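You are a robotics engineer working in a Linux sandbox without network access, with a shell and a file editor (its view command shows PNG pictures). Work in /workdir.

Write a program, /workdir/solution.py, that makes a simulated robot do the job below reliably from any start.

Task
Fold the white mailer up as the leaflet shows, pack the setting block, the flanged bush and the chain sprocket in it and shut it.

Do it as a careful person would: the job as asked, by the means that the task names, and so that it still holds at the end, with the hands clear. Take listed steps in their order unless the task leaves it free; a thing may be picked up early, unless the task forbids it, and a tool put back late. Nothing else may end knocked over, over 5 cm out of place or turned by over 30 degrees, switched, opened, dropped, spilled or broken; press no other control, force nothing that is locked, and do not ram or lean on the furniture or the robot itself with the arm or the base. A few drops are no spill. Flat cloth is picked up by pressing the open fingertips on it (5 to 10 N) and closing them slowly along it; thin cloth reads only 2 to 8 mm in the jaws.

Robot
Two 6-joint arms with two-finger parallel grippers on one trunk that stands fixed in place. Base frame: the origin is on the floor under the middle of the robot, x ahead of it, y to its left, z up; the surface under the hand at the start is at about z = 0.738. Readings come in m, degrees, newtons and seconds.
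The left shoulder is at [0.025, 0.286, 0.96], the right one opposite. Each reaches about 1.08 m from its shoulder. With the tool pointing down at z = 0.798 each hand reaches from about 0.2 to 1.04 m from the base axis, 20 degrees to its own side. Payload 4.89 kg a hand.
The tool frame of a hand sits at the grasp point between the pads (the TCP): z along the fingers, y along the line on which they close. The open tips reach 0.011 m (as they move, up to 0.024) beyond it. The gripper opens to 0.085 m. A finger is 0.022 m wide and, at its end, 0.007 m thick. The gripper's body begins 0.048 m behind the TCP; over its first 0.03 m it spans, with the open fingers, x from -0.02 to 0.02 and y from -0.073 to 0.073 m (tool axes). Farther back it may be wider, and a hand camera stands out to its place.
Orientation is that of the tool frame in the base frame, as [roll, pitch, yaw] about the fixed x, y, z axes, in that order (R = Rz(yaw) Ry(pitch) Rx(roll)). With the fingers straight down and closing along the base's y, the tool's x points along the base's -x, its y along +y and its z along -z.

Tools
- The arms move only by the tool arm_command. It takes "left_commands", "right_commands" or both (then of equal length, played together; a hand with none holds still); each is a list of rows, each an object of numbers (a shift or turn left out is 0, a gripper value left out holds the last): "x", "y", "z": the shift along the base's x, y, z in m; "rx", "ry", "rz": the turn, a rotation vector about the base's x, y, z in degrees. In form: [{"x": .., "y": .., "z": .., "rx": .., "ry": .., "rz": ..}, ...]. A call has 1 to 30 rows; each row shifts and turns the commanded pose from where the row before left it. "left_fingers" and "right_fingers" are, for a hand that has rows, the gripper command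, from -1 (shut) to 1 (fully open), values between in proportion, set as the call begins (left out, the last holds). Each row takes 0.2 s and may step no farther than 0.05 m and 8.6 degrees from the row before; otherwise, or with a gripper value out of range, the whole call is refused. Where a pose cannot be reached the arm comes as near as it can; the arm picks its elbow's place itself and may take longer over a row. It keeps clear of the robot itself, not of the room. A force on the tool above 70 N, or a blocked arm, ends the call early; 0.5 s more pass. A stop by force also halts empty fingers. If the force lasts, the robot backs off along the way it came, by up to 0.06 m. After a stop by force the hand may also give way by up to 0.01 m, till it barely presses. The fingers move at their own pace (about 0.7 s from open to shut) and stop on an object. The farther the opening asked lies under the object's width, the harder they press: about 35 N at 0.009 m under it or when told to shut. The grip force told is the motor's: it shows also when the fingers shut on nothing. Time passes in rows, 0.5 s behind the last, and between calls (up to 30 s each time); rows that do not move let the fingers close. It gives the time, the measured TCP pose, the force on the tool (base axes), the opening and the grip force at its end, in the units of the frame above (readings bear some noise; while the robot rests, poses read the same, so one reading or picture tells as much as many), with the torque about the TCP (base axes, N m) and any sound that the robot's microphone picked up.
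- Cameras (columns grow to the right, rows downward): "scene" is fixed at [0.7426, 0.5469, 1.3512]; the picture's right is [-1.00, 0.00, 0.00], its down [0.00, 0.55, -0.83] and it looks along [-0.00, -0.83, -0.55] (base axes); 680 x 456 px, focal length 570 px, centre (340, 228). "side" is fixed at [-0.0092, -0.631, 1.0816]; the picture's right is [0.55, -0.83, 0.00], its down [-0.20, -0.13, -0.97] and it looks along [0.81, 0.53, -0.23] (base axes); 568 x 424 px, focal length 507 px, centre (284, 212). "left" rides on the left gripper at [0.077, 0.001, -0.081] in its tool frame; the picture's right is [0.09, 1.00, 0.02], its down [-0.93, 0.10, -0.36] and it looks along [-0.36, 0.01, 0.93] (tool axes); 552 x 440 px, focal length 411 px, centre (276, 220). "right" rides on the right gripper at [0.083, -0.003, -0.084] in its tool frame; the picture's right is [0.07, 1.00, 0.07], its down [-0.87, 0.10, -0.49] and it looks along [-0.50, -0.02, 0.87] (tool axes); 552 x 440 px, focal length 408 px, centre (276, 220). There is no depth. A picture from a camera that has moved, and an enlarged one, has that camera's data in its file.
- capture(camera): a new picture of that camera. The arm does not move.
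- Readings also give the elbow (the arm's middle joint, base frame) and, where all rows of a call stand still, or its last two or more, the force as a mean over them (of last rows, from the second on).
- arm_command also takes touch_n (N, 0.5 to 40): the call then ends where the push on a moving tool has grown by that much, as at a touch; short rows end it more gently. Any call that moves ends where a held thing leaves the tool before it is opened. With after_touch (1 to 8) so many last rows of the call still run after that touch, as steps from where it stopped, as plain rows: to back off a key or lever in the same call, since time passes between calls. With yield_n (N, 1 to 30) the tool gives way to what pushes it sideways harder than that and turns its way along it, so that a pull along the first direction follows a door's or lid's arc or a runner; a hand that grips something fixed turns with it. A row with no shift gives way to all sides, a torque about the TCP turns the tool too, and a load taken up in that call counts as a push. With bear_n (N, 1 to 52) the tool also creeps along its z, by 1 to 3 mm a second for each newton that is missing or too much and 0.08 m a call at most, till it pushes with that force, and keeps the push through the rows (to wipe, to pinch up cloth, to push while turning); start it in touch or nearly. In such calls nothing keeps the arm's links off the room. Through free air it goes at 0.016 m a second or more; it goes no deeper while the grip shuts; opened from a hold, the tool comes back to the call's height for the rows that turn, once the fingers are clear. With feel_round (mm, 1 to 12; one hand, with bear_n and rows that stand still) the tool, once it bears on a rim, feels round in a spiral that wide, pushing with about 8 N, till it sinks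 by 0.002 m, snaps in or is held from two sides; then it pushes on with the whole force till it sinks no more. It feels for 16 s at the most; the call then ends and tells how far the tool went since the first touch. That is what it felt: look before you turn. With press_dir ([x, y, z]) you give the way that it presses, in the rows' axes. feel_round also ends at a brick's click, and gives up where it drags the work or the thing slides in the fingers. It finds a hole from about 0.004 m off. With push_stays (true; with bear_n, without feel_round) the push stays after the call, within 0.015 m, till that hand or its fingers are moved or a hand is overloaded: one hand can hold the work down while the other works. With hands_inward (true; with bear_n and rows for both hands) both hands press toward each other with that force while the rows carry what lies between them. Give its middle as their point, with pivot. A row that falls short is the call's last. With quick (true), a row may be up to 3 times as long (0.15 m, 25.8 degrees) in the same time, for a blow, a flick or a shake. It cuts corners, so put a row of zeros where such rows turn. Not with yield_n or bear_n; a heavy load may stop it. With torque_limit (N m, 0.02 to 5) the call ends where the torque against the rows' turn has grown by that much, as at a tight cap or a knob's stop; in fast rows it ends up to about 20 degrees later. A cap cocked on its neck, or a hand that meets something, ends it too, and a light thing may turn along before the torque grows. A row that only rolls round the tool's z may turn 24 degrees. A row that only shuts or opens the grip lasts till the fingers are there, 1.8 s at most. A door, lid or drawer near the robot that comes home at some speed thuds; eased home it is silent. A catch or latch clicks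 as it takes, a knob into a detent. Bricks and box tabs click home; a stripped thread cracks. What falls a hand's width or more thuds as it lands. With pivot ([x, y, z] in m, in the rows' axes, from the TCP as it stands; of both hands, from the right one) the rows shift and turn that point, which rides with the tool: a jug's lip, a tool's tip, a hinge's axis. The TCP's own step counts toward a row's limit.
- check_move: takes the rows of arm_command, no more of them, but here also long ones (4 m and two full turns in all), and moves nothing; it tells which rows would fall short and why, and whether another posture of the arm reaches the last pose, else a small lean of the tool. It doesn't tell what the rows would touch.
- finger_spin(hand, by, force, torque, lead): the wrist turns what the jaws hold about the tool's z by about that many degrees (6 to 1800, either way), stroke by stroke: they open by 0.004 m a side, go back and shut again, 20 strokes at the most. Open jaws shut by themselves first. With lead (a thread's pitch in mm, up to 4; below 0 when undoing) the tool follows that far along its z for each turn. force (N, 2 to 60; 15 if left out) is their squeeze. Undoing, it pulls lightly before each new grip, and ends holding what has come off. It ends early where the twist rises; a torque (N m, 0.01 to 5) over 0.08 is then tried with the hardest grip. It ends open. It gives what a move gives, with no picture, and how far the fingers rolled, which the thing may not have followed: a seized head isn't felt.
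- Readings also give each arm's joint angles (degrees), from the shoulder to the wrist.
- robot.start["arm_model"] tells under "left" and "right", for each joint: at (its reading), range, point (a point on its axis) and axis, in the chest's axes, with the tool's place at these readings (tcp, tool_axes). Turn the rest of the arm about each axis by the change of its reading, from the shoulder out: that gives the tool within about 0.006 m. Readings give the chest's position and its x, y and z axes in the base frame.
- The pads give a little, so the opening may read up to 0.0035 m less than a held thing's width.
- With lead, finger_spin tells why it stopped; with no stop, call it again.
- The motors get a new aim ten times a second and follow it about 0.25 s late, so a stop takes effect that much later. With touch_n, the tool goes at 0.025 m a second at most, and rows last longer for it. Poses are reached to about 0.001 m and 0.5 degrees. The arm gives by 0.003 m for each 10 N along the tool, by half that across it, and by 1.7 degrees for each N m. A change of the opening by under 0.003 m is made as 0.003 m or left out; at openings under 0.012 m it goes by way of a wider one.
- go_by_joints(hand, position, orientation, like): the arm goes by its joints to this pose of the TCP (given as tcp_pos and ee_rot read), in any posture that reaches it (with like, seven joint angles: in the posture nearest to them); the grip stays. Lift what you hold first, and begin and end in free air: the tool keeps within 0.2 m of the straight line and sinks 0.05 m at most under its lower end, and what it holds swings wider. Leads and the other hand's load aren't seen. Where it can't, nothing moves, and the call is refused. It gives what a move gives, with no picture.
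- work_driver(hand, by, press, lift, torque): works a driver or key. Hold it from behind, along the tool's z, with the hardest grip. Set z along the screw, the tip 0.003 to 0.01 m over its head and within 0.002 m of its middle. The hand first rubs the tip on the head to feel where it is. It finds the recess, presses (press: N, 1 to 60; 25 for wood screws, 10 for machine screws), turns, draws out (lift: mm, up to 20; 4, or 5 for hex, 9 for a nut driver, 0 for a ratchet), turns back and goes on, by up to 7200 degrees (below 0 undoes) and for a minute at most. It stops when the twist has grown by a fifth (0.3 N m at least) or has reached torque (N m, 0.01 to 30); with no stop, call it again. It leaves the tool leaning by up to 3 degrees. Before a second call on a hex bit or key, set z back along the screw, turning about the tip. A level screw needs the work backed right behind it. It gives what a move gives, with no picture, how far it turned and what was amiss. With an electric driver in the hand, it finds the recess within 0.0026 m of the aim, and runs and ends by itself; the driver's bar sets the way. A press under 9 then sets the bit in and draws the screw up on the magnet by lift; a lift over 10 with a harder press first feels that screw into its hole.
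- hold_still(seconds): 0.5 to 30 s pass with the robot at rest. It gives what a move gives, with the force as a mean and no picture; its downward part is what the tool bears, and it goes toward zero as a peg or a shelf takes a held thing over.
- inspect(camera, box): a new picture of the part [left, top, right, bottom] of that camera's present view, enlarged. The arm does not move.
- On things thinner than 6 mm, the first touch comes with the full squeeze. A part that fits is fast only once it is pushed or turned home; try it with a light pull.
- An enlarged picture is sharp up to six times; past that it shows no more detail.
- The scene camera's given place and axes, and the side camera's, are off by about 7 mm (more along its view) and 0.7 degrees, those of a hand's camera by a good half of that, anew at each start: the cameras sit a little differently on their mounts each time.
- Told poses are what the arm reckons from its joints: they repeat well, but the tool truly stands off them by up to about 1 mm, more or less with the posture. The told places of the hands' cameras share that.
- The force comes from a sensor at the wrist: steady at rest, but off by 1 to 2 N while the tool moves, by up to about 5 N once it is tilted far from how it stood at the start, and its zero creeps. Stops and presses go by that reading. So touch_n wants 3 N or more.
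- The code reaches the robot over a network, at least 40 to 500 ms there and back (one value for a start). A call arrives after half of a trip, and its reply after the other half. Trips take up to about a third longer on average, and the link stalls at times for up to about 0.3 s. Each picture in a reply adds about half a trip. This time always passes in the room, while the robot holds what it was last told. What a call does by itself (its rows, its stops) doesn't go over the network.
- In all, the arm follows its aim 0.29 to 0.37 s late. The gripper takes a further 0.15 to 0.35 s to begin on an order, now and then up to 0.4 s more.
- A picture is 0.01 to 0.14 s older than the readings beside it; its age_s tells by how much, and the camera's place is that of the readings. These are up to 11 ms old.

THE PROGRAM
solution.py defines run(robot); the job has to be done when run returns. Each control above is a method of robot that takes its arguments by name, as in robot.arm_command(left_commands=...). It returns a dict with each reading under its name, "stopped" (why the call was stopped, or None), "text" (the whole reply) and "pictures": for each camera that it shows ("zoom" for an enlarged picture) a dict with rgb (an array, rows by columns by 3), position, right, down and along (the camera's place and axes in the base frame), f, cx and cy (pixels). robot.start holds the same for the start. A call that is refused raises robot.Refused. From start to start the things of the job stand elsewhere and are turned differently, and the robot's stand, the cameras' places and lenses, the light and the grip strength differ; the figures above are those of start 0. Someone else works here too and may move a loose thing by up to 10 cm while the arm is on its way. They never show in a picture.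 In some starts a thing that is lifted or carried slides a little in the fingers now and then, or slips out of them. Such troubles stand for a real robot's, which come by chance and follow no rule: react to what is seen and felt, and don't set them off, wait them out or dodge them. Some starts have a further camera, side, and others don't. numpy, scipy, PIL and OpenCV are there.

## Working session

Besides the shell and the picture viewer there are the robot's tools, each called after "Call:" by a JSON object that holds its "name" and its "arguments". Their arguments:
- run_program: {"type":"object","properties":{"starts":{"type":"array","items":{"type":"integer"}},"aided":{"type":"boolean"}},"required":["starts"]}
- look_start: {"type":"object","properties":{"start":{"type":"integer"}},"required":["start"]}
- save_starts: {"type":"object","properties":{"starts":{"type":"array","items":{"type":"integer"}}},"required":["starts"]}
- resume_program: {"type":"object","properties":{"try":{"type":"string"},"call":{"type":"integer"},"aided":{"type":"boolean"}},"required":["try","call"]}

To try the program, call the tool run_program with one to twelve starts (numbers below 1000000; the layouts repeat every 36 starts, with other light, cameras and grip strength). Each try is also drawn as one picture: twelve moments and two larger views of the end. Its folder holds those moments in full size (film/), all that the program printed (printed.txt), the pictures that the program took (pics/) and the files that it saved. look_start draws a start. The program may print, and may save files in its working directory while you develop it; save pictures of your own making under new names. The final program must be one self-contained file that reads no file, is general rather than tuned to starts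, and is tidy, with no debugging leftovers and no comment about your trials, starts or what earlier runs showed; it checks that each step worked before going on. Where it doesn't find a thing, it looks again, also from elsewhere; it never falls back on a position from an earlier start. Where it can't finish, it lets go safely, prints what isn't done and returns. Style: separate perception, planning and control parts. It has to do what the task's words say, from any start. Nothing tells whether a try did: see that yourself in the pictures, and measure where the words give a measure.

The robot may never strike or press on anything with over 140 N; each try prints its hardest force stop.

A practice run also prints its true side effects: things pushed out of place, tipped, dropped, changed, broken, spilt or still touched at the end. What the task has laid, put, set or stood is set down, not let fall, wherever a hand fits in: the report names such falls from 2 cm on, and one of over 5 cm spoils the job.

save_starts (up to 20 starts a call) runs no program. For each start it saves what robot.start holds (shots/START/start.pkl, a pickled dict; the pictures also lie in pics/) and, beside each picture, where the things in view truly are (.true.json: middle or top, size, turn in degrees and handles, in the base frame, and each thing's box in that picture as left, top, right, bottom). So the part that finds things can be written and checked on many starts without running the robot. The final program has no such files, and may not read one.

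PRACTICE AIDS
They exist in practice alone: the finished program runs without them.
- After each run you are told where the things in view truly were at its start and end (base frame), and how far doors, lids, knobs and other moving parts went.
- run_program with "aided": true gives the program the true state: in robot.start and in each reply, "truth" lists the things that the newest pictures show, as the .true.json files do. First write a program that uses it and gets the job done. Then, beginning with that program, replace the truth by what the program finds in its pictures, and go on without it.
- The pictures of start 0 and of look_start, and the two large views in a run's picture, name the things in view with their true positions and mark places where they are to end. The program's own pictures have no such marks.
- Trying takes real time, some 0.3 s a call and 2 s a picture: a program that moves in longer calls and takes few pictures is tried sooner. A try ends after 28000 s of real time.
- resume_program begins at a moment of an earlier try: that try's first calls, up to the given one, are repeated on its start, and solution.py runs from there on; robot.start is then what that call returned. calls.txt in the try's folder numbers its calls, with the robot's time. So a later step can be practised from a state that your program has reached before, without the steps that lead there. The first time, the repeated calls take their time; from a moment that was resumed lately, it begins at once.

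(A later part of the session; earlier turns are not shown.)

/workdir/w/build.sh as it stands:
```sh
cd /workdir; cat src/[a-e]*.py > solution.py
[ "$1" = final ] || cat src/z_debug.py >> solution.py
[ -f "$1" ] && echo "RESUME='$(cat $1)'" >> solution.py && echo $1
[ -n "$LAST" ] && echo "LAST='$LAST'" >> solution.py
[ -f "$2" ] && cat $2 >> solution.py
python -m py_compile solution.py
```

Call:
{"name": "run_program", "arguments": {"starts": [72,73,74,75,76,77,78,79,80,81,94,104]}}

```text
start 72: the program ran to its end; ended at 1097 s after 521 calls; force stops 0; side effects: none; picture: runs/061_start72/film.png
truly, at the start (base frame, m): white mailer middle [0.794, -0.172, 0.74], turned -126.0 degrees; setting block middle [0.712, 0.052, 0.748], turned 137.0 degrees; white mailer inside top [0.797, -0.174, 0.741], turned -126.0 degrees; flanged bush middle [0.836, 0.033, 0.748], turned -114.0 degrees; chain sprocket middle [0.762, -0.504, 0.748], turned 171.0 degrees; white mailer right inner wall middle [0.699, -0.304, 0.74], turned to 0.0 degrees (shut 90.0, open 0.0); white mailer right front ear middle [0.674, -0.211, 0.74], turned to -0.0 degrees (shut 90.0, open 0.0); white mailer right wall top middle [0.714, -0.282, 0.74], turned to -0.0 degrees (shut 90.0, open 0.0); white mailer right outer wall middle [0.731, -0.259, 0.74], turned to -0.0 degrees (shut 90.0, open 0.0); white mailer right back ear middle [0.795, -0.298, 0.74], turned to 0.0 degrees (shut 90.0, open 0.0); white mailer left front ear middle [0.793, -0.045, 0.74], turned to -0.0 degrees (shut 90.0, open 0.0); white mailer front wall middle [0.733, -0.128, 0.74], turned to 0.0 degrees (shut 90.0, open 0.0)
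truly, at the end (base frame, m): white mailer middle [0.689, -0.022, 0.74], turned -103.0 degrees; setting block middle [0.664, -0.03, 0.751], turned 77.0 degrees; white mailer inside top [0.693, -0.023, 0.741], turned -103.0 degrees; flanged bush middle [0.704, -0.057, 0.751], turned -109.0 degrees; chain sprocket middle [0.717, 0.004, 0.751], turned 159.0 degrees
truly, parts that move: white mailer right inner wall turns from 90 (shut) to 0 (open) degrees: 0 at the start, 0 to 109.8 on the way, 86.2 at the end; white mailer right front ear turns from 90 (shut) to 0 (open) degrees: -0 at the start, -2.8 to 163.5 on the way, 89.4 at the end; white mailer right wall top turns from 90 (shut) to 0 (open) degrees: -0 at the start, -0 to 96.4 on the way, 92.9 at the end; white mailer right outer wall turns from 90 (shut) to 0 (open) degrees: -0 at the start, -2 to 90.5 on the way, 89.4 at the end; white mailer right back ear turns from 90 (shut) to 0 (open) degrees: 0 at the start, -1.5 to 164.8 on the way, 89.4 at the end; white mailer left front ear turns from 90 (shut) to 0 (open) degrees: -0 at the start, -5.8 to 172 on the way, 89.4 at the end; white mailer front wall turns from 90 (shut) to 0 (open) degrees: 0 at the start, 0 to 137.6 on the way, 89.3 at the end; white mailer left inner wall turns from 90 (shut) to 0 (open) degrees: 0 at the start, 0 to 110.1 on the way, 85.6 at the end
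The mailer is folded, packed and shut.

start 73: the program ran to its end; ended at 1088 s after 485 calls; force stops 0; side effects: none; picture: runs/061_start73/film.png
truly, at the start (base frame, m): white mailer middle [0.786, -0.014, 0.736], turned 117.0 degrees; setting block middle [0.981, 0.16, 0.744], turned -137.0 degrees; white mailer inside top [0.782, -0.016, 0.737], turned 117.0 degrees; flanged bush middle [0.64, -0.335, 0.745], turned -166.0 degrees; chain sprocket middle [0.999, 0.094, 0.743], turned -117.0 degrees; white mailer left lid wing middle [0.691, -0.162, 0.736], turned to 0.0 degrees (shut 90.0, open 0.0); white mailer tuck flap middle [0.588, -0.113, 0.736], turned to -0.0 degrees (shut 90.0, open 0.0); white mailer left back ear middle [0.765, -0.139, 0.736], turned to 0.0 degrees (shut 90.0, open 0.0); white mailer lid middle [0.651, -0.081, 0.736], turned to -0.0 degrees (shut 90.0, open 0.0); white mailer right inner wall middle [0.713, 0.132, 0.736], turned to 0.0 degrees (shut 90.0, open 0.0); white mailer right wall top middle [0.725, 0.108, 0.736], turned to 0.0 degrees (shut 90.0, open 0.0); white mailer right back ear middle [0.673, 0.044, 0.736], turned to 0.0 degrees (shut 90.0, open 0.0); white mailer back wall middle [0.718, -0.048, 0.736], turned to -0.0 degrees (shut 90.0, open 0.0); white mailer right lid wing middle [0.61, -0.002, 0.736], turned to 0.0 degrees (shut 90.0, open 0.0); white mailer right outer wall middle [0.737, 0.083, 0.736], turned to -0.0 degrees (shut 90.0, open 0.0); white mailer left wall top middle [0.847, -0.135, 0.736], turned to -0.0 degrees (shut 90.0, open 0.0)
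truly, at the end (base frame, m): white mailer middle [0.733, -0.015, 0.736], turned -100.0 degrees; setting block middle [0.713, -0.026, 0.746], turned -99.0 degrees; white mailer inside top [0.737, -0.016, 0.737], turned -100.0 degrees; flanged bush middle [0.753, -0.049, 0.748], turned 176.0 degrees; chain sprocket middle [0.763, 0.013, 0.746], turned -108.0 degrees
truly, parts that move: white mailer left lid wing turns from 90 (shut) to 0 (open) degrees: 0 at the start, 0 to 150.8 on the way, 90.2 at the end; white mailer tuck flap turns from 90 (shut) to 0 (open) degrees: -0 at the start, -0 to 97.6 on the way, 87.9 at the end; white mailer left back ear turns from 90 (shut) to 0 (open) degrees: 0 at the start, -1.4 to 172 on the way, 89.4 at the end; white mailer lid turns from 90 (shut) to 0 (open) degrees: -0 at the start, -1.3 to 91.5 on the way, 91.5 at the end; white mailer right inner wall turns from 90 (shut) to 0 (open) degrees: 0 at the start, 0 to 109.3 on the way, 86.1 at the end; white mailer right wall top turns from 90 (shut) to 0 (open) degrees: 0 at the start, 0 to 96.5 on the way, 93.1 at the end; white mailer right back ear turns from 90 (shut) to 0 (open) degrees: 0 at the start, -5.2 to 165.6 on the way, 89.4 at the end; white mailer back wall turns from 90 (shut) to 0 (open) degrees: -0 at the start, -0 to 136.9 on the way, 91.2 at the end
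The mailer is folded, packed and shut.

start 74: the program ran to its end; ended at 1083 s after 508 calls; force stops 0; side effects: none; picture: runs/061_start74/film.png
truly, at the start (base frame, m): white mailer middle [0.813, 0.107, 0.749], turned 119.0 degrees; setting block middle [0.927, -0.237, 0.757], turned -151.0 degrees; white mailer inside top [0.81, 0.105, 0.751], turned 119.0 degrees; flanged bush middle [0.813, 0.333, 0.757], turned 171.0 degrees; chain sprocket middle [0.637, 0.185, 0.757], turned 67.0 degrees; white mailer right inner wall middle [0.735, 0.25, 0.749], turned to 0.0 degrees (shut 90.0, open 0.0); white mailer right wall top middle [0.748, 0.226, 0.749], turned to -0.0 degrees (shut 90.0, open 0.0); white mailer right outer wall middle [0.761, 0.202, 0.749], turned to -0.0 degrees (shut 90.0, open 0.0); white mailer right back ear middle [0.698, 0.161, 0.749], turned to 0.0 degrees (shut 90.0, open 0.0); white mailer tuck flap middle [0.619, 0.001, 0.749], turned to -0.0 degrees (shut 90.0, open 0.0); white mailer right front ear middle [0.829, 0.233, 0.749], turned to -0.0 degrees (shut 90.0, open 0.0); white mailer right lid wing middle [0.637, 0.113, 0.749], turned to 0.0 degrees (shut 90.0, open 0.0); white mailer left lid wing middle [0.724, -0.044, 0.749], turned to 0.0 degrees (shut 90.0, open 0.0); white mailer lid middle [0.681, 0.035, 0.749], turned to -0.0 degrees (shut 90.0, open 0.0); white mailer left back ear middle [0.797, -0.018, 0.749], turned to 0.0 degrees (shut 90.0, open 0.0); white mailer back wall middle [0.746, 0.07, 0.749], turned to -0.0 degrees (shut 90.0, open 0.0)
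truly, at the end (base frame, m): white mailer middle [0.702, 0.016, 0.749], turned -80.0 degrees; setting block middle [0.681, -0.001, 0.76], turned -81.0 degrees; white mailer inside top [0.706, 0.016, 0.75], turned -80.0 degrees; flanged bush middle [0.731, -0.01, 0.76], turned -172.0 degrees; chain sprocket middle [0.717, 0.051, 0.76], turned 82.0 degrees
truly, parts that move: white mailer right inner wall turns from 90 (shut) to 0 (open) degrees: 0 at the start, 0 to 109.8 on the way, 85.3 at the end; white mailer right wall top turns from 90 (shut) to 0 (open) degrees: -0 at the start, -0 to 99.3 on the way, 93.8 at the end; white mailer right outer wall turns from 90 (shut) to 0 (open) degrees: -0 at the start, -0.6 to 90.4 on the way, 89.4 at the end; white mailer right back ear turns from 90 (shut) to 0 (open) degrees: 0 at the start, -1.4 to 164.9 on the way, 89.4 at the end; white mailer tuck flap turns from 90 (shut) to 0 (open) degrees: -0 at the start, -0 to 98.3 on the way, 87.9 at the end; white mailer right front ear turns from 90 (shut) to 0 (open) degrees: -0 at the start, -6.3 to 165.4 on the way, 89.4 at the end; white mailer right lid wing turns from 90 (shut) to 0 (open) degrees: 0 at the start, 0 to 153.6 on the way, 92 at the end; white mailer left lid wing turns from 90 (shut) to 0 (open) degrees: 0 at the start, -3 to 146.8 on the way, 88.7 at the end
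The mailer is folded, packed and shut.

start 75: the program ran to its end; ended at 1097 s after 469 calls; force stops 0; side effects: none; picture: runs/061_start75/film.png
truly, at the start (base frame, m): white mailer middle [0.805, 0.123, 0.744], turned 57.0 degrees; setting block middle [0.946, 0.418, 0.753], turned 108.0 degrees; white mailer inside top [0.801, 0.125, 0.746], turned 57.0 degrees; flanged bush middle [0.804, 0.324, 0.753], turned -122.0 degrees; chain sprocket middle [0.847, -0.275, 0.752], turned -119.0 degrees; white mailer left inner wall middle [0.716, -0.014, 0.744], turned to 0.0 degrees (shut 90.0, open 0.0); white mailer left wall top middle [0.731, 0.009, 0.744], turned to -0.0 degrees (shut 90.0, open 0.0); white mailer left back ear middle [0.686, 0.078, 0.744], turned to 0.0 degrees (shut 90.0, open 0.0); white mailer left outer wall middle [0.746, 0.032, 0.744], turned to -0.0 degrees (shut 90.0, open 0.0); white mailer left lid wing middle [0.629, 0.13, 0.744], turned to 0.0 degrees (shut 90.0, open 0.0); white mailer left front ear middle [0.812, -0.003, 0.744], turned to -0.0 degrees (shut 90.0, open 0.0); white mailer tuck flap middle [0.619, 0.243, 0.744], turned to -0.0 degrees (shut 90.0, open 0.0); white mailer right lid wing middle [0.726, 0.28, 0.744], turned to 0.0 degrees (shut 90.0, open 0.0); white mailer lid middle [0.678, 0.204, 0.744], turned to -0.0 degrees (shut 90.0, open 0.0); white mailer back wall middle [0.741, 0.164, 0.744], turned to -0.0 degrees (shut 90.0, open 0.0); white mailer front wall middle [0.868, 0.082, 0.744], turned to 0.0 degrees (shut 90.0, open 0.0)
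truly, at the end (base frame, m): white mailer middle [0.693, -0.007, 0.744], turned -101.0 degrees; setting block middle [0.668, -0.016, 0.756], turned 79.0 degrees; white mailer inside top [0.697, -0.008, 0.746], turned -101.0 degrees; flanged bush middle [0.71, -0.042, 0.756], turned -125.0 degrees; chain sprocket middle [0.721, 0.021, 0.755], turned -141.0 degrees
truly, parts that move: white mailer left inner wall turns from 90 (shut) to 0 (open) degrees: 0 at the start, 0 to 109.6 on the way, 85.1 at the end; white mailer left wall top turns from 90 (shut) to 0 (open) degrees: -0 at the start, -0.1 to 99.3 on the way, 94 at the end; white mailer left back ear turns from 90 (shut) to 0 (open) degrees: 0 at the start, -1.4 to 166.1 on the way, 89.4 at the end; white mailer left outer wall turns from 90 (shut) to 0 (open) degrees: -0 at the start, -0.6 to 90.4 on the way, 89.4 at the end; white mailer left lid wing turns from 90 (shut) to 0 (open) degrees: 0 at the start, -0.4 to 155.1 on the way, 92.9 at the end; white mailer left front ear turns from 90 (shut) to 0 (open) degrees: -0 at the start, -5.8 to 167 on the way, 89.4 at the end; white mailer tuck flap turns from 90 (shut) to 0 (open) degrees: -0 at the start, -0 to 97.5 on the way, 87.9 at the end; white mailer right lid wing turns from 90 (shut) to 0 (open) degrees: 0 at the start, -3.2 to 156.1 on the way, 93.5 at the end
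The mailer is folded, packed and shut.

start 76: the program ran to its end; ended at 1189 s after 563 calls; force stops 0; side effects: none; picture: runs/061_start76/film.png
truly, at the start (base frame, m): white mailer middle [0.869, 0.131, 0.732], turned 93.0 degrees; setting block middle [0.689, -0.247, 0.739], turned 27.0 degrees; white mailer inside top [0.865, 0.131, 0.733], turned 93.0 degrees; flanged bush middle [0.681, 0.271, 0.74], turned 168.0 degrees; chain sprocket middle [0.773, 0.338, 0.74], turned -91.0 degrees; white mailer left lid wing middle [0.721, 0.035, 0.732], turned to 0.0 degrees (shut 90.0, open 0.0); white mailer tuck flap middle [0.648, 0.121, 0.732], turned to -0.0 degrees (shut 90.0, open 0.0); white mailer left back ear middle [0.798, 0.026, 0.732], turned to 0.0 degrees (shut 90.0, open 0.0); white mailer right lid wing middle [0.713, 0.214, 0.732], turned to 0.0 degrees (shut 90.0, open 0.0); white mailer lid middle [0.718, 0.124, 0.732], turned to -0.0 degrees (shut 90.0, open 0.0); white mailer left inner wall middle [0.876, -0.032, 0.732], turned to 0.0 degrees (shut 90.0, open 0.0); white mailer right back ear middle [0.789, 0.23, 0.732], turned to 0.0 degrees (shut 90.0, open 0.0); white mailer left wall top middle [0.874, -0.005, 0.732], turned to -0.0 degrees (shut 90.0, open 0.0); white mailer back wall middle [0.792, 0.127, 0.732], turned to -0.0 degrees (shut 90.0, open 0.0); white mailer left outer wall middle [0.873, 0.023, 0.732], turned to -0.0 degrees (shut 90.0, open 0.0)
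truly, at the end (base frame, m): white mailer middle [0.699, 0.004, 0.732], turned -87.0 degrees; setting block middle [0.677, -0.01, 0.742], turned 93.0 degrees; white mailer inside top [0.703, 0.004, 0.733], turned -87.0 degrees; flanged bush middle [0.724, -0.024, 0.743], turned 176.0 degrees; chain sprocket middle [0.718, 0.038, 0.743], turned -85.0 degrees
truly, parts that move: white mailer left lid wing turns from 90 (shut) to 0 (open) degrees: 0 at the start, -4.1 to 155.4 on the way, 93.1 at the end; white mailer tuck flap turns from 90 (shut) to 0 (open) degrees: -0 at the start, -0 to 96.5 on the way, 87.9 at the end; white mailer left back ear turns from 90 (shut) to 0 (open) degrees: 0 at the start, -5.2 to 172 on the way, 89.4 at the end; white mailer right lid wing turns from 90 (shut) to 0 (open) degrees: 0 at the start, 0 to 151.3 on the way, 90.5 at the end; white mailer lid turns from 90 (shut) to 0 (open) degrees: -0 at the start, -0.4 to 91.5 on the way, 91.5 at the end; white mailer left inner wall turns from 90 (shut) to 0 (open) degrees: 0 at the start, 0 to 109.2 on the way, 86.3 at the end; white mailer right back ear turns from 90 (shut) to 0 (open) degrees: 0 at the start, -1.3 to 163.6 on the way, 89.4 at the end; white mailer left wall top turns from 90 (shut) to 0 (open) degrees: -0 at the start, -0 to 97.6 on the way, 92.8 at the end
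The mailer is folded, packed and shut.

start 77: the program ran to its end; ended at 1384 s after 567 calls; force stops 0; side effects: none; picture: runs/061_start77/film.png
truly, at the start (base frame, m): white mailer middle [0.807, -0.12, 0.733], turned 81.0 degrees; setting block middle [1.015, 0.195, 0.742], turned 89.0 degrees; white mailer inside top [0.803, -0.12, 0.735], turned 81.0 degrees; flanged bush middle [0.84, 0.233, 0.741], turned -176.0 degrees; chain sprocket middle [0.782, -0.335, 0.741], turned 130.0 degrees; white mailer left lid wing middle [0.643, -0.186, 0.733], turned to 0.0 degrees (shut 90.0, open 0.0); white mailer left back ear middle [0.717, -0.21, 0.733], turned to 0.0 degrees (shut 90.0, open 0.0); white mailer right lid wing middle [0.671, -0.009, 0.733], turned to 0.0 degrees (shut 90.0, open 0.0); white mailer left inner wall middle [0.782, -0.281, 0.733], turned to -0.0 degrees (shut 90.0, open 0.0); white mailer left wall top middle [0.786, -0.255, 0.733], turned to -0.0 degrees (shut 90.0, open 0.0); white mailer left outer wall middle [0.79, -0.227, 0.733], turned to -0.0 degrees (shut 90.0, open 0.0); white mailer lid middle [0.658, -0.097, 0.733], turned to -0.0 degrees (shut 90.0, open 0.0); white mailer tuck flap middle [0.588, -0.086, 0.733], turned to -0.0 degrees (shut 90.0, open 0.0); white mailer back wall middle [0.732, -0.109, 0.733], turned to -0.0 degrees (shut 90.0, open 0.0); white mailer right back ear middle [0.749, -0.008, 0.733], turned to 0.0 degrees (shut 90.0, open 0.0); white mailer left front ear middle [0.865, -0.233, 0.733], turned to -0.0 degrees (shut 90.0, open 0.0)
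truly, at the end (base frame, m): white mailer middle [0.707, -0.019, 0.733], turned -105.0 degrees; setting block middle [0.681, -0.027, 0.744], turned 75.0 degrees; white mailer inside top [0.711, -0.02, 0.735], turned -105.0 degrees; flanged bush middle [0.723, -0.055, 0.744], turned -178.0 degrees; chain sprocket middle [0.738, 0.006, 0.744], turned 112.0 degrees
truly, parts that move: white mailer left lid wing turns from 90 (shut) to 0 (open) degrees: 0 at the start, 0 to 154.9 on the way, 92.8 at the end; white mailer left back ear turns from 90 (shut) to 0 (open) degrees: 0 at the start, -1.4 to 167.1 on the way, 89.4 at the end; white mailer right lid wing turns from 90 (shut) to 0 (open) degrees: 0 at the start, -2.9 to 154.8 on the way, 92.7 at the end; white mailer left inner wall turns from 90 (shut) to 0 (open) degrees: -0 at the start, -0 to 109.6 on the way, 85 at the end; white mailer left wall top turns from 90 (shut) to 0 (open) degrees: -0 at the start, -0 to 99.4 on the way, 94.1 at the end; white mailer left outer wall turns from 90 (shut) to 0 (open) degrees: -0 at the start, -0.6 to 90.5 on the way, 89.4 at the end; white mailer lid turns from 90 (shut) to 0 (open) degrees: -0 at the start, -1.1 to 91.5 on the way, 91.5 at the end; white mailer tuck flap turns from 90 (shut) to 0 (open) degrees: -0 at the start, -0 to 97.7 on the way, 87.9 at the end
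The mailer is folded, packed and shut.

start 78: the program ran to its end; ended at 1156 s after 529 calls; force stops 0; side effects: none; picture: runs/061_start78/film.png
truly, at the start (base frame, m): white mailer middle [0.759, 0.001, 0.737], turned -95.0 degrees; setting block middle [0.861, 0.27, 0.746], turned 178.0 degrees; white mailer inside top [0.763, 0.0, 0.739], turned -95.0 degrees; flanged bush middle [0.678, -0.256, 0.745], turned 151.0 degrees; chain sprocket middle [0.748, 0.228, 0.744], turned 10.0 degrees; white mailer left inner wall middle [0.771, 0.163, 0.737], turned to 0.0 degrees (shut 90.0, open 0.0); white mailer left front ear middle [0.692, 0.108, 0.737], turned to -0.0 degrees (shut 90.0, open 0.0); white mailer left wall top middle [0.769, 0.136, 0.737], turned to -0.0 degrees (shut 90.0, open 0.0); white mailer left outer wall middle [0.767, 0.108, 0.737], turned to -0.0 degrees (shut 90.0, open 0.0); white mailer right front ear middle [0.676, -0.095, 0.737], turned to -0.0 degrees (shut 90.0, open 0.0); white mailer left back ear middle [0.841, 0.097, 0.737], turned to 0.0 degrees (shut 90.0, open 0.0); white mailer right inner wall middle [0.746, -0.162, 0.737], turned to 0.0 degrees (shut 90.0, open 0.0); white mailer right wall top middle [0.748, -0.135, 0.737], turned to -0.0 degrees (shut 90.0, open 0.0); white mailer front wall middle [0.683, 0.007, 0.737], turned to 0.0 degrees (shut 90.0, open 0.0); white mailer right outer wall middle [0.75, -0.107, 0.737], turned to -0.0 degrees (shut 90.0, open 0.0); white mailer left lid wing middle [0.917, 0.078, 0.737], turned to 0.0 degrees (shut 90.0, open 0.0)
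truly, at the end (base frame, m): white mailer middle [0.688, 0.011, 0.737], turned -86.0 degrees; setting block middle [0.668, -0.002, 0.749], turned -86.0 degrees; white mailer inside top [0.692, 0.012, 0.738], turned -86.0 degrees; flanged bush middle [0.714, -0.016, 0.748], turned 157.0 degrees; chain sprocket middle [0.709, 0.046, 0.747], turned 20.0 degrees
truly, parts that move: white mailer left inner wall turns from 90 (shut) to 0 (open) degrees: 0 at the start, 0 to 110.1 on the way, 85.9 at the end; white mailer left front ear turns from 90 (shut) to 0 (open) degrees: -0 at the start, -2.7 to 172 on the way, 89.4 at the end; white mailer left wall top turns from 90 (shut) to 0 (open) degrees: -0 at the start, -0 to 97.9 on the way, 93.3 at the end; white mailer left outer wall turns from 90 (shut) to 0 (open) degrees: -0 at the start, -2.1 to 90.5 on the way, 89.4 at the end; white mailer right front ear turns from 90 (shut) to 0 (open) degrees: -0 at the start, -5.8 to 166 on the way, 89.4 at the end; white mailer left back ear turns from 90 (shut) to 0 (open) degrees: 0 at the start, -5.8 to 172 on the way, 89.4 at the end; white mailer right inner wall turns from 90 (shut) to 0 (open) degrees: 0 at the start, 0 to 110.3 on the way, 85.2 at the end; white mailer right wall top turns from 90 (shut) to 0 (open) degrees: -0 at the start, -0 to 99.2 on the way, 94 at the end
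The mailer is folded, packed and shut.

start 79: the program ran to its end; ended at 1220 s after 524 calls; force stops 0; side effects: none; picture: runs/061_start79/film.png
truly, at the start (base frame, m): white mailer middle [0.738, 0.024, 0.747], turned -106.0 degrees; setting block middle [0.929, 0.189, 0.756], turned -30.0 degrees; white mailer inside top [0.741, 0.022, 0.748], turned -106.0 degrees; flanged bush middle [0.969, -0.182, 0.756], turned 167.0 degrees; chain sprocket middle [0.688, 0.291, 0.755], turned -122.0 degrees; white mailer right inner wall middle [0.693, -0.133, 0.747], turned to 0.0 degrees (shut 90.0, open 0.0); white mailer right wall top middle [0.7, -0.107, 0.747], turned to -0.0 degrees (shut 90.0, open 0.0); white mailer right outer wall middle [0.708, -0.08, 0.747], turned to -0.0 degrees (shut 90.0, open 0.0); white mailer right front ear middle [0.638, -0.054, 0.747], turned to -0.0 degrees (shut 90.0, open 0.0); white mailer right back ear middle [0.781, -0.095, 0.747], turned to 0.0 degrees (shut 90.0, open 0.0); white mailer left front ear middle [0.694, 0.142, 0.747], turned to -0.0 degrees (shut 90.0, open 0.0); white mailer front wall middle [0.665, 0.044, 0.747], turned to 0.0 degrees (shut 90.0, open 0.0); white mailer right lid wing middle [0.859, -0.104, 0.747], turned to 0.0 degrees (shut 90.0, open 0.0); white mailer back wall middle [0.811, 0.003, 0.747], turned to -0.0 degrees (shut 90.0, open 0.0); white mailer left wall top middle [0.775, 0.154, 0.747], turned to -0.0 degrees (shut 90.0, open 0.0); white mailer left outer wall middle [0.767, 0.127, 0.747], turned to -0.0 degrees (shut 90.0, open 0.0)
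truly, at the end (base frame, m): white mailer middle [0.698, 0.006, 0.747], turned -87.0 degrees; setting block middle [0.676, -0.008, 0.759], turned -87.0 degrees; white mailer inside top [0.702, 0.006, 0.748], turned -87.0 degrees; flanged bush middle [0.723, -0.023, 0.759], turned 155.0 degrees; chain sprocket middle [0.72, 0.039, 0.757], turned -118.0 degrees
truly, parts that move: white mailer right inner wall turns from 90 (shut) to 0 (open) degrees: 0 at the start, 0 to 109.5 on the way, 85.1 at the end; white mailer right wall top turns from 90 (shut) to 0 (open) degrees: -0 at the start, -0.1 to 99.4 on the way, 94.1 at the end; white mailer right outer wall turns from 90 (shut) to 0 (open) degrees: -0 at the start, -0.6 to 90.5 on the way, 89.4 at the end; white mailer right front ear turns from 90 (shut) to 0 (open) degrees: -0 at the start, -5.5 to 166.5 on the way, 89.4 at the end; white mailer right back ear turns from 90 (shut) to 0 (open) degrees: 0 at the start, -1.4 to 164.9 on the way, 89.4 at the end; white mailer left front ear turns from 90 (shut) to 0 (open) degrees: -0 at the start, -2.8 to 169.7 on the way, 89.4 at the end; white mailer front wall turns from 90 (shut) to 0 (open) degrees: 0 at the start, -0.1 to 137.5 on the way, 89.3 at the end; white mailer right lid wing turns from 90 (shut) to 0 (open) degrees: 0 at the start, 0 to 148 on the way, 88.7 at the end
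The mailer is folded, packed and shut.

start 80: the program ran to its end; ended at 1167 s after 488 calls; force stops 0; side effects: none; picture: runs/061_start80/film.png
truly, at the start (base frame, m): white mailer middle [0.726, 0.14, 0.733], turned -48.0 degrees; setting block middle [0.707, 0.44, 0.741], turned -119.0 degrees; white mailer inside top [0.729, 0.143, 0.735], turned -48.0 degrees; flanged bush middle [0.905, -0.056, 0.741], turned -56.0 degrees; chain sprocket middle [0.793, 0.458, 0.742], turned 135.0 degrees; white mailer front wall middle [0.67, 0.089, 0.733], turned to 0.0 degrees (shut 90.0, open 0.0); white mailer left inner wall middle [0.617, 0.261, 0.733], turned to 0.0 degrees (shut 90.0, open 0.0); white mailer right front ear middle [0.74, 0.015, 0.733], turned to -0.0 degrees (shut 90.0, open 0.0); white mailer left front ear middle [0.603, 0.166, 0.733], turned to -0.0 degrees (shut 90.0, open 0.0); white mailer left wall top middle [0.635, 0.241, 0.733], turned to -0.0 degrees (shut 90.0, open 0.0); white mailer left outer wall middle [0.654, 0.22, 0.733], turned to -0.0 degrees (shut 90.0, open 0.0); white mailer left back ear middle [0.713, 0.266, 0.733], turned to 0.0 degrees (shut 90.0, open 0.0); white mailer right outer wall middle [0.799, 0.061, 0.733], turned to -0.0 degrees (shut 90.0, open 0.0); white mailer right wall top middle [0.818, 0.04, 0.733], turned to -0.0 degrees (shut 90.0, open 0.0); white mailer right inner wall middle [0.836, 0.02, 0.733], turned to 0.0 degrees (shut 90.0, open 0.0); white mailer left lid wing middle [0.778, 0.309, 0.733], turned to 0.0 degrees (shut 90.0, open 0.0)
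truly, at the end (base frame, m): white mailer middle [0.677, 0.016, 0.733], turned -80.0 degrees; setting block middle [0.659, 0.0, 0.744], turned -80.0 degrees; white mailer inside top [0.681, 0.017, 0.735], turned -80.0 degrees; flanged bush middle [0.705, -0.009, 0.744], turned -65.0 degrees; chain sprocket middle [0.695, 0.052, 0.744], turned 141.0 degrees
truly, parts that move: white mailer front wall turns from 90 (shut) to 0 (open) degrees: 0 at the start, 0 to 137.1 on the way, 89.3 at the end; white mailer left inner wall turns from 90 (shut) to 0 (open) degrees: 0 at the start, 0 to 109 on the way, 86.1 at the end; white mailer right front ear turns from 90 (shut) to 0 (open) degrees: -0 at the start, -4.1 to 165.1 on the way, 89.4 at the end; white mailer left front ear turns from 90 (shut) to 0 (open) degrees: -0 at the start, -2.6 to 164.6 on the way, 89.4 at the end; white mailer left wall top turns from 90 (shut) to 0 (open) degrees: -0 at the start, -0 to 98.1 on the way, 93 at the end; white mailer left outer wall turns from 90 (shut) to 0 (open) degrees: -0 at the start, -1.6 to 90.5 on the way, 89.4 at the end; white mailer left back ear turns from 90 (shut) to 0 (open) degrees: 0 at the start, -3.3 to 164.6 on the way, 89.4 at the end; white mailer right outer wall turns from 90 (shut) to 0 (open) degrees: -0 at the start, -0.5 to 90.4 on the way, 89.4 at the end
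The mailer is folded, packed and shut.

start 81: the program ran to its end; ended at 1190 s after 568 calls; force stops 0; side effects: none; picture: runs/061_start81/film.png
truly, at the start (base frame, m): white mailer middle [0.744, -0.325, 0.737], turned -2.0 degrees; setting block middle [0.744, -0.534, 0.745], turned -36.0 degrees; white mailer inside top [0.744, -0.321, 0.738], turned -2.0 degrees; flanged bush middle [0.838, 0.142, 0.745], turned -112.0 degrees; chain sprocket middle [0.815, -0.005, 0.745], turned -78.0 degrees; white mailer left front ear middle [0.638, -0.396, 0.737], turned to -0.0 degrees (shut 90.0, open 0.0); white mailer front wall middle [0.74, -0.401, 0.737], turned to 0.0 degrees (shut 90.0, open 0.0); white mailer left wall top middle [0.608, -0.32, 0.737], turned to -0.0 degrees (shut 90.0, open 0.0); white mailer left inner wall middle [0.581, -0.319, 0.737], turned to -0.0 degrees (shut 90.0, open 0.0); white mailer left outer wall middle [0.636, -0.321, 0.737], turned to -0.0 degrees (shut 90.0, open 0.0); white mailer right front ear middle [0.842, -0.404, 0.737], turned to -0.0 degrees (shut 90.0, open 0.0); white mailer left back ear middle [0.645, -0.247, 0.737], turned to 0.0 degrees (shut 90.0, open 0.0); white mailer back wall middle [0.747, -0.249, 0.737], turned to -0.0 degrees (shut 90.0, open 0.0); white mailer right outer wall middle [0.851, -0.33, 0.737], turned to -0.0 degrees (shut 90.0, open 0.0)
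truly, at the end (base frame, m): white mailer middle [0.693, -0.015, 0.737], turned -101.0 degrees; setting block middle [0.667, -0.024, 0.748], turned -100.0 degrees; white mailer inside top [0.696, -0.016, 0.738], turned -101.0 degrees; flanged bush middle [0.711, -0.05, 0.748], turned -112.0 degrees; chain sprocket middle [0.722, 0.013, 0.748], turned -65.0 degrees
truly, parts that move: white mailer left front ear turns from 90 (shut) to 0 (open) degrees: -0 at the start, -5.2 to 167.9 on the way, 89.4 at the end; white mailer front wall turns from 90 (shut) to 0 (open) degrees: 0 at the start, 0 to 137.4 on the way, 89.3 at the end; white mailer left wall top turns from 90 (shut) to 0 (open) degrees: -0 at the start, -0 to 99.3 on the way, 93.8 at the end; white mailer left inner wall turns from 90 (shut) to 0 (open) degrees: -0 at the start, -0 to 110 on the way, 85.4 at the end; white mailer left outer wall turns from 90 (shut) to 0 (open) degrees: -0 at the start, -0.6 to 90.5 on the way, 89.4 at the end; white mailer right front ear turns from 90 (shut) to 0 (open) degrees: -0 at the start, -2.5 to 172 on the way, 89.4 at the end; white mailer left back ear turns from 90 (shut) to 0 (open) degrees: 0 at the start, -1.4 to 164.8 on the way, 89.4 at the end; white mailer back wall turns from 90 (shut) to 0 (open) degrees: -0 at the start, -0.1 to 136.5 on the way, 91.2 at the end
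The mailer is folded, packed and shut.

start 94: the program ran to its end; ended at 175 s after 77 calls; force stops 0; side effects: spares box right side is still touched; picture: runs/061_start94/film.png
truly, at the start (base frame, m): white mailer middle [0.782, 0.045, 0.75], turned -4.0 degrees; setting block middle [0.743, 0.463, 0.757], turned -24.0 degrees; white mailer inside top [0.782, 0.049, 0.751], turned -4.0 degrees; flanged bush middle [0.633, 0.412, 0.759], turned -75.0 degrees; chain sprocket middle [0.914, -0.101, 0.758], turned -53.0 degrees; white mailer left front ear middle [0.675, -0.022, 0.75], turned to -0.0 degrees (shut 90.0, open 0.0); white mailer left wall top middle [0.647, 0.055, 0.75], turned to -0.0 degrees (shut 90.0, open 0.0); white mailer left outer wall middle [0.674, 0.053, 0.75], turned to -0.0 degrees (shut 90.0, open 0.0); white mailer left inner wall middle [0.62, 0.057, 0.75], turned to -0.0 degrees (shut 90.0, open 0.0); white mailer front wall middle [0.777, -0.03, 0.75], turned to 0.0 degrees (shut 90.0, open 0.0); white mailer left back ear middle [0.686, 0.127, 0.75], turned to 0.0 degrees (shut 90.0, open 0.0); white mailer right front ear middle [0.879, -0.037, 0.75], turned to -0.0 degrees (shut 90.0, open 0.0); white mailer back wall middle [0.788, 0.121, 0.75], turned to -0.0 degrees (shut 90.0, open 0.0); white mailer right outer wall middle [0.89, 0.037, 0.75], turned to -0.0 degrees (shut 90.0, open 0.0); white mailer left lid wing middle [0.704, 0.203, 0.75], turned to 0.0 degrees (shut 90.0, open 0.0); white mailer right wall top middle [0.918, 0.035, 0.75], turned to -0.0 degrees (shut 90.0, open 0.0)
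truly, at the end (base frame, m): white mailer middle [0.242, 0.082, 0.086], turned 169.0 degrees; setting block middle [0.743, 0.463, 0.757], turned -24.0 degrees; flanged bush middle [0.633, 0.412, 0.759], turned -75.0 degrees; chain sprocket middle [0.914, -0.101, 0.758], turned -53.0 degrees
truly, parts that move: white mailer left front ear turns from 90 (shut) to 0 (open) degrees: -0 at the start, -0 to -0 on the way, 0 at the end; white mailer left wall top turns from 90 (shut) to 0 (open) degrees: -0 at the start, -0 to -0 on the way, -0 at the end; white mailer left outer wall turns from 90 (shut) to 0 (open) degrees: -0 at the start, -0.3 to -0 on the way, -0.3 at the end; white mailer left inner wall turns from 90 (shut) to 0 (open) degrees: -0 at the start, -0 to -0 on the way, -0 at the end; white mailer front wall turns from 90 (shut) to 0 (open) degrees: 0 at the start, 0 to 0 on the way, 0 at the end; white mailer left back ear turns from 90 (shut) to 0 (open) degrees: 0 at the start, 0 to 0 on the way, 0 at the end; white mailer right front ear turns from 90 (shut) to 0 (open) degrees: -0 at the start, -0 to -0 on the way, 0 at the end; white mailer back wall turns from 90 (shut) to 0 (open) degrees: -0 at the start, -0 to -0 on the way, 0 at the end
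Stopped: the mailer is not seen as it should be. Not done: bring the blank to the bench's edge; raise the front and back walls; turn the mailer to the front; fold in the ears; roll the side walls over the ears; pack the parts; fold the lid's wings and flap; shut the lid.

start 104: the program ran to its end; ended at 1181 s after 531 calls; force stops 0; side effects: none; picture: runs/061_start104/film.png
truly, at the start (base frame, m): white mailer middle [0.756, 0.122, 0.747], turned -114.0 degrees; setting block middle [0.786, 0.423, 0.756], turned 156.0 degrees; white mailer inside top [0.76, 0.12, 0.749], turned -114.0 degrees; flanged bush middle [0.912, -0.096, 0.756], turned 121.0 degrees; chain sprocket middle [0.676, 0.319, 0.756], turned 37.0 degrees; white mailer right inner wall middle [0.691, -0.028, 0.747], turned to 0.0 degrees (shut 90.0, open 0.0); white mailer right wall top middle [0.701, -0.003, 0.747], turned to -0.0 degrees (shut 90.0, open 0.0); white mailer right front ear middle [0.647, 0.058, 0.747], turned to -0.0 degrees (shut 90.0, open 0.0); white mailer right outer wall middle [0.713, 0.023, 0.747], turned to -0.0 degrees (shut 90.0, open 0.0); white mailer right back ear middle [0.783, -0.002, 0.747], turned to 0.0 degrees (shut 90.0, open 0.0); white mailer left front ear middle [0.729, 0.245, 0.747], turned to -0.0 degrees (shut 90.0, open 0.0)
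truly, at the end (base frame, m): white mailer middle [0.707, 0.012, 0.747], turned -81.0 degrees; setting block middle [0.686, -0.006, 0.759], turned 98.0 degrees; white mailer inside top [0.711, 0.013, 0.749], turned -81.0 degrees; flanged bush middle [0.739, -0.014, 0.758], turned 113.0 degrees; chain sprocket middle [0.725, 0.047, 0.758], turned 51.0 degrees
truly, parts that move: white mailer right inner wall turns from 90 (shut) to 0 (open) degrees: 0 at the start, 0 to 108.5 on the way, 85 at the end; white mailer right wall top turns from 90 (shut) to 0 (open) degrees: -0 at the start, -0 to 99.6 on the way, 94.1 at the end; white mailer right front ear turns from 90 (shut) to 0 (open) degrees: -0 at the start, -5 to 163.9 on the way, 89.4 at the end; white mailer right outer wall turns from 90 (shut) to 0 (open) degrees: -0 at the start, -0.5 to 90.5 on the way, 89.4 at the end; white mailer right back ear turns from 90 (shut) to 0 (open) degrees: 0 at the start, -1.4 to 163 on the way, 89.4 at the end; white mailer left front ear turns from 90 (shut) to 0 (open) degrees: -0 at the start, -3.4 to 165.9 on the way, 89.4 at the end; white mailer left wall top turns from 90 (shut) to 0 (open) degrees: -0 at the start, -0 to 98.9 on the way, 92.9 at the end; white mailer left inner wall turns from 90 (shut) to 0 (open) degrees: 0 at the start, 0 to 108.9 on the way, 86.2 at the end
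The mailer is folded, packed and shut.
```

View /workdir/runs/061_start94/film.png

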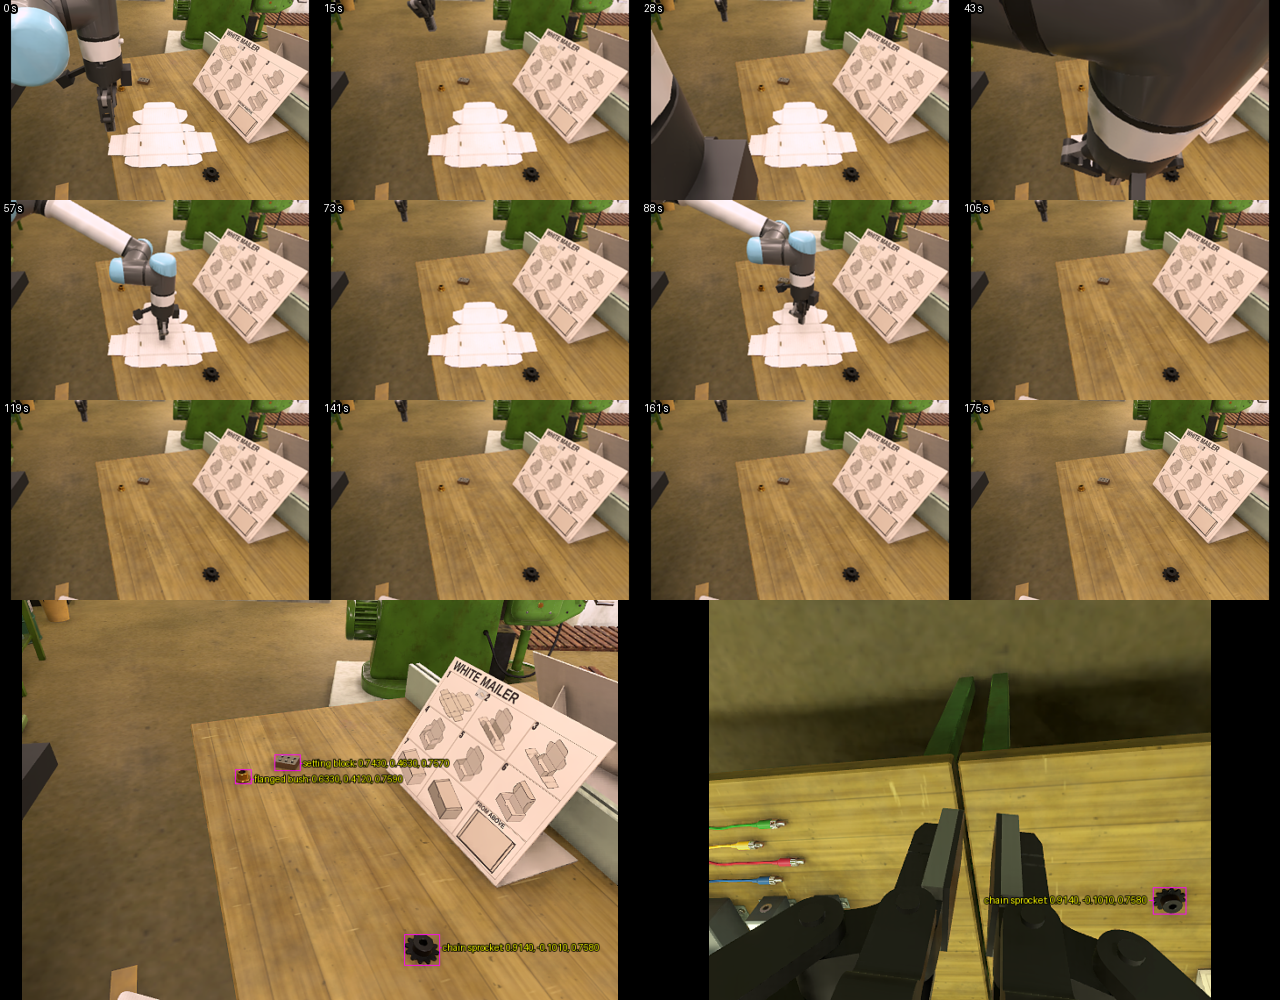

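```bash
cd /workdir && cp -r src w/src_061 && cp solution.py w/solution_061.py && cat runs/061_start94/calls.txt | awk '{printf "%s:%s:%s ", $1,$2,substr($4,1,3)}'; echo; ls runs/061_start94/pics | grep -v json | tr '\n' ' '; ls runs/061_start94/film
```

```text
1:2.8:arm 2:4.4:arm 3:6.2:arm 4:6.5:cap 5:10.4:arm 6:10.6:cap 7:15.4:arm 8:15.6:cap 9:17.5:arm 10:17.7:cap 11:21.7:arm 12:21.9:cap 13:25.7:arm 14:27.5:arm 15:27.7:cap 16:31.7:arm 17:31.9:cap 18:36.6:arm 19:36.8:cap 20:38.6:arm 21:38.8:cap 22:42.8:arm 23:43.0:cap 24:46.5:arm 25:51.9:arm 26:53.3:arm 27:57.0:arm 28:58.4:arm 29:65.4:arm 30:68.8:arm 31:69.0:cap 32:72.7:arm 33:74.5:arm 34:74.7:cap 35:76.8:arm 36:77.0:cap 37:80.7:arm 38:81.0:cap 39:84.1:arm 40:87.5:arm 41:89.0:arm 42:90.6:arm 43:97.5:arm 44:100.5:arm 45:101.9:arm 46:105.4:arm 47:108.8:arm 48:109.0:cap 49:113.3:arm 50:113.5:cap 51:119.4:arm 52:121.2:arm 53:121.4:cap 54:125.4:arm 55:125.6:cap 56:130.3:arm 57:130.6:cap 58:132.5:arm 59:132.7:cap 60:136.7:arm 61:136.9:cap 62:140.6:arm 63:142.4:arm 64:142.7:cap 65:146.6:arm 66:146.8:cap 67:151.6:arm 68:151.8:cap 69:153.5:arm 70:153.7:cap 71:157.7:arm 72:157.9:cap 73:161.4:arm 74:164.9:arm 75:169.3:arm 76:170.8:arm 77:175.2:arm 
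000_left.png 000_right.png 000_scene.png 000_side.png 005_left.png 007_left.png 010_left.png 012_left.png 015_left.png 019_right.png 021_right.png 024_right.png 026_right.png 029_right.png 040_right.png 044_left.png 046_left.png 049_left.png 062_right.png 065_right.png 069_left.png 071_left.png 074_left.png 076_left.png 078_left.png 082_right.png 084_right.png 087_right.png 089_right.png 091_right.png 00_0s.png
01_15s.png
02_28s.png
03_43s.png
04_57s.png
05_73s.png
06_88s.png
07_105s.png
08_119s.png
09_141s.png
10_161s.png
11_175s.png
```

```bash
cd /workdir && LAST=survey sh w/build.sh - && tail -2 solution.py; ls w/*.py
```

```text
    m.folds.update({k:folds[_short(k)] for k in PANELS if _short(k) in folds})
LAST='survey'
w/ends.py
w/grip.py
w/hm.py
w/hm2.py
w/k.py
w/m2.py
w/mock.py
w/mont.py
w/off.py
w/ortho.py
w/ov.py
w/pm.py
w/raw.py
w/rl.py
w/sheet.py
w/solution_061.py
w/sub.py
w/t1.py
w/t10.py
w/t11.py
w/t12.py
w/t13.py
w/t14.py
w/t2.py
w/t3.py
w/t4.py
w/t5.py
w/t6.py
w/t7.py
w/t8.py
w/t9.py
w/tv.py
w/util.py
w/vs.py
w/x.py
w/y.py
```

Call:
{"name": "run_program", "arguments": {"starts": [94], "aided": true}}

```text
start 94: the program ran to its end; ended at 78 s after 36 calls; force stops 0; side effects: none; picture: runs/062_start94/film.png
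truly, at the start (base frame, m): white mailer middle [0.782, 0.045, 0.75], turned -4.0 degrees; setting block middle [0.743, 0.463, 0.757], turned -24.0 degrees; white mailer inside top [0.782, 0.049, 0.751], turned -4.0 degrees; flanged bush middle [0.633, 0.412, 0.759], turned -75.0 degrees; chain sprocket middle [0.914, -0.101, 0.758], turned -53.0 degrees; white mailer left front ear middle [0.675, -0.022, 0.75], turned to -0.0 degrees (shut 90.0, open 0.0); white mailer left wall top middle [0.647, 0.055, 0.75], turned to -0.0 degrees (shut 90.0, open 0.0); white mailer left outer wall middle [0.674, 0.053, 0.75], turned to -0.0 degrees (shut 90.0, open 0.0); white mailer left inner wall middle [0.62, 0.057, 0.75], turned to -0.0 degrees (shut 90.0, open 0.0); white mailer front wall middle [0.777, -0.03, 0.75], turned to 0.0 degrees (shut 90.0, open 0.0); white mailer left back ear middle [0.686, 0.127, 0.75], turned to 0.0 degrees (shut 90.0, open 0.0); white mailer right front ear middle [0.879, -0.037, 0.75], turned to -0.0 degrees (shut 90.0, open 0.0); white mailer back wall middle [0.788, 0.121, 0.75], turned to -0.0 degrees (shut 90.0, open 0.0); white mailer right outer wall middle [0.89, 0.037, 0.75], turned to -0.0 degrees (shut 90.0, open 0.0); white mailer left lid wing middle [0.704, 0.203, 0.75], turned to 0.0 degrees (shut 90.0, open 0.0); white mailer right wall top middle [0.918, 0.035, 0.75], turned to -0.0 degrees (shut 90.0, open 0.0)
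truly, at the end (base frame, m): white mailer middle [0.782, 0.045, 0.75], turned -4.0 degrees; setting block middle [0.743, 0.463, 0.757], turned -24.0 degrees; white mailer inside top [0.783, 0.049, 0.751], turned -4.0 degrees; flanged bush middle [0.633, 0.412, 0.759], turned -75.0 degrees; chain sprocket middle [0.914, -0.101, 0.758], turned -53.0 degrees; white mailer tuck flap middle [0.799, 0.266, 0.75], turned to -0.0 degrees (shut 90.0, open 0.0); white mailer left lid wing middle [0.704, 0.203, 0.75], turned to 0.0 degrees (shut 90.0, open 0.0); white mailer lid middle [0.793, 0.195, 0.75], turned to -0.0 degrees (shut 90.0, open 0.0); white mailer right lid wing middle [0.883, 0.19, 0.75], turned to 0.0 degrees (shut 90.0, open 0.0); white mailer left back ear middle [0.686, 0.127, 0.75], turned to 0.0 degrees (shut 90.0, open 0.0); white mailer back wall middle [0.788, 0.121, 0.75], turned to 0.0 degrees (shut 90.0, open 0.0); white mailer right back ear middle [0.889, 0.112, 0.75], turned to 0.0 degrees (shut 90.0, open 0.0)
truly, parts that move: white mailer left front ear turns from 90 (shut) to 0 (open) degrees: -0 at the start, -0 to -0 on the way, 0 at the end; white mailer left wall top turns from 90 (shut) to 0 (open) degrees: -0 at the start, -0 to -0 on the way, -0 at the end; white mailer left outer wall turns from 90 (shut) to 0 (open) degrees: -0 at the start, -0 to -0 on the way, 0 at the end; white mailer left inner wall turns from 90 (shut) to 0 (open) degrees: -0 at the start, -0 to -0 on the way, -0 at the end; white mailer front wall turns from 90 (shut) to 0 (open) degrees: 0 at the start, 0 to 0 on the way, 0 at the end; white mailer left back ear turns from 90 (shut) to 0 (open) degrees: 0 at the start, 0 to 0 on the way, 0 at the end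; white mailer right front ear turns from 90 (shut) to 0 (open) degrees: -0 at the start, -0 to -0 on the way, 0 at the end; white mailer back wall turns from 90 (shut) to 0 (open) degrees: -0 at the start, -0 to -0 on the way, 0 at the end
The mailer is folded, packed and shut.
```

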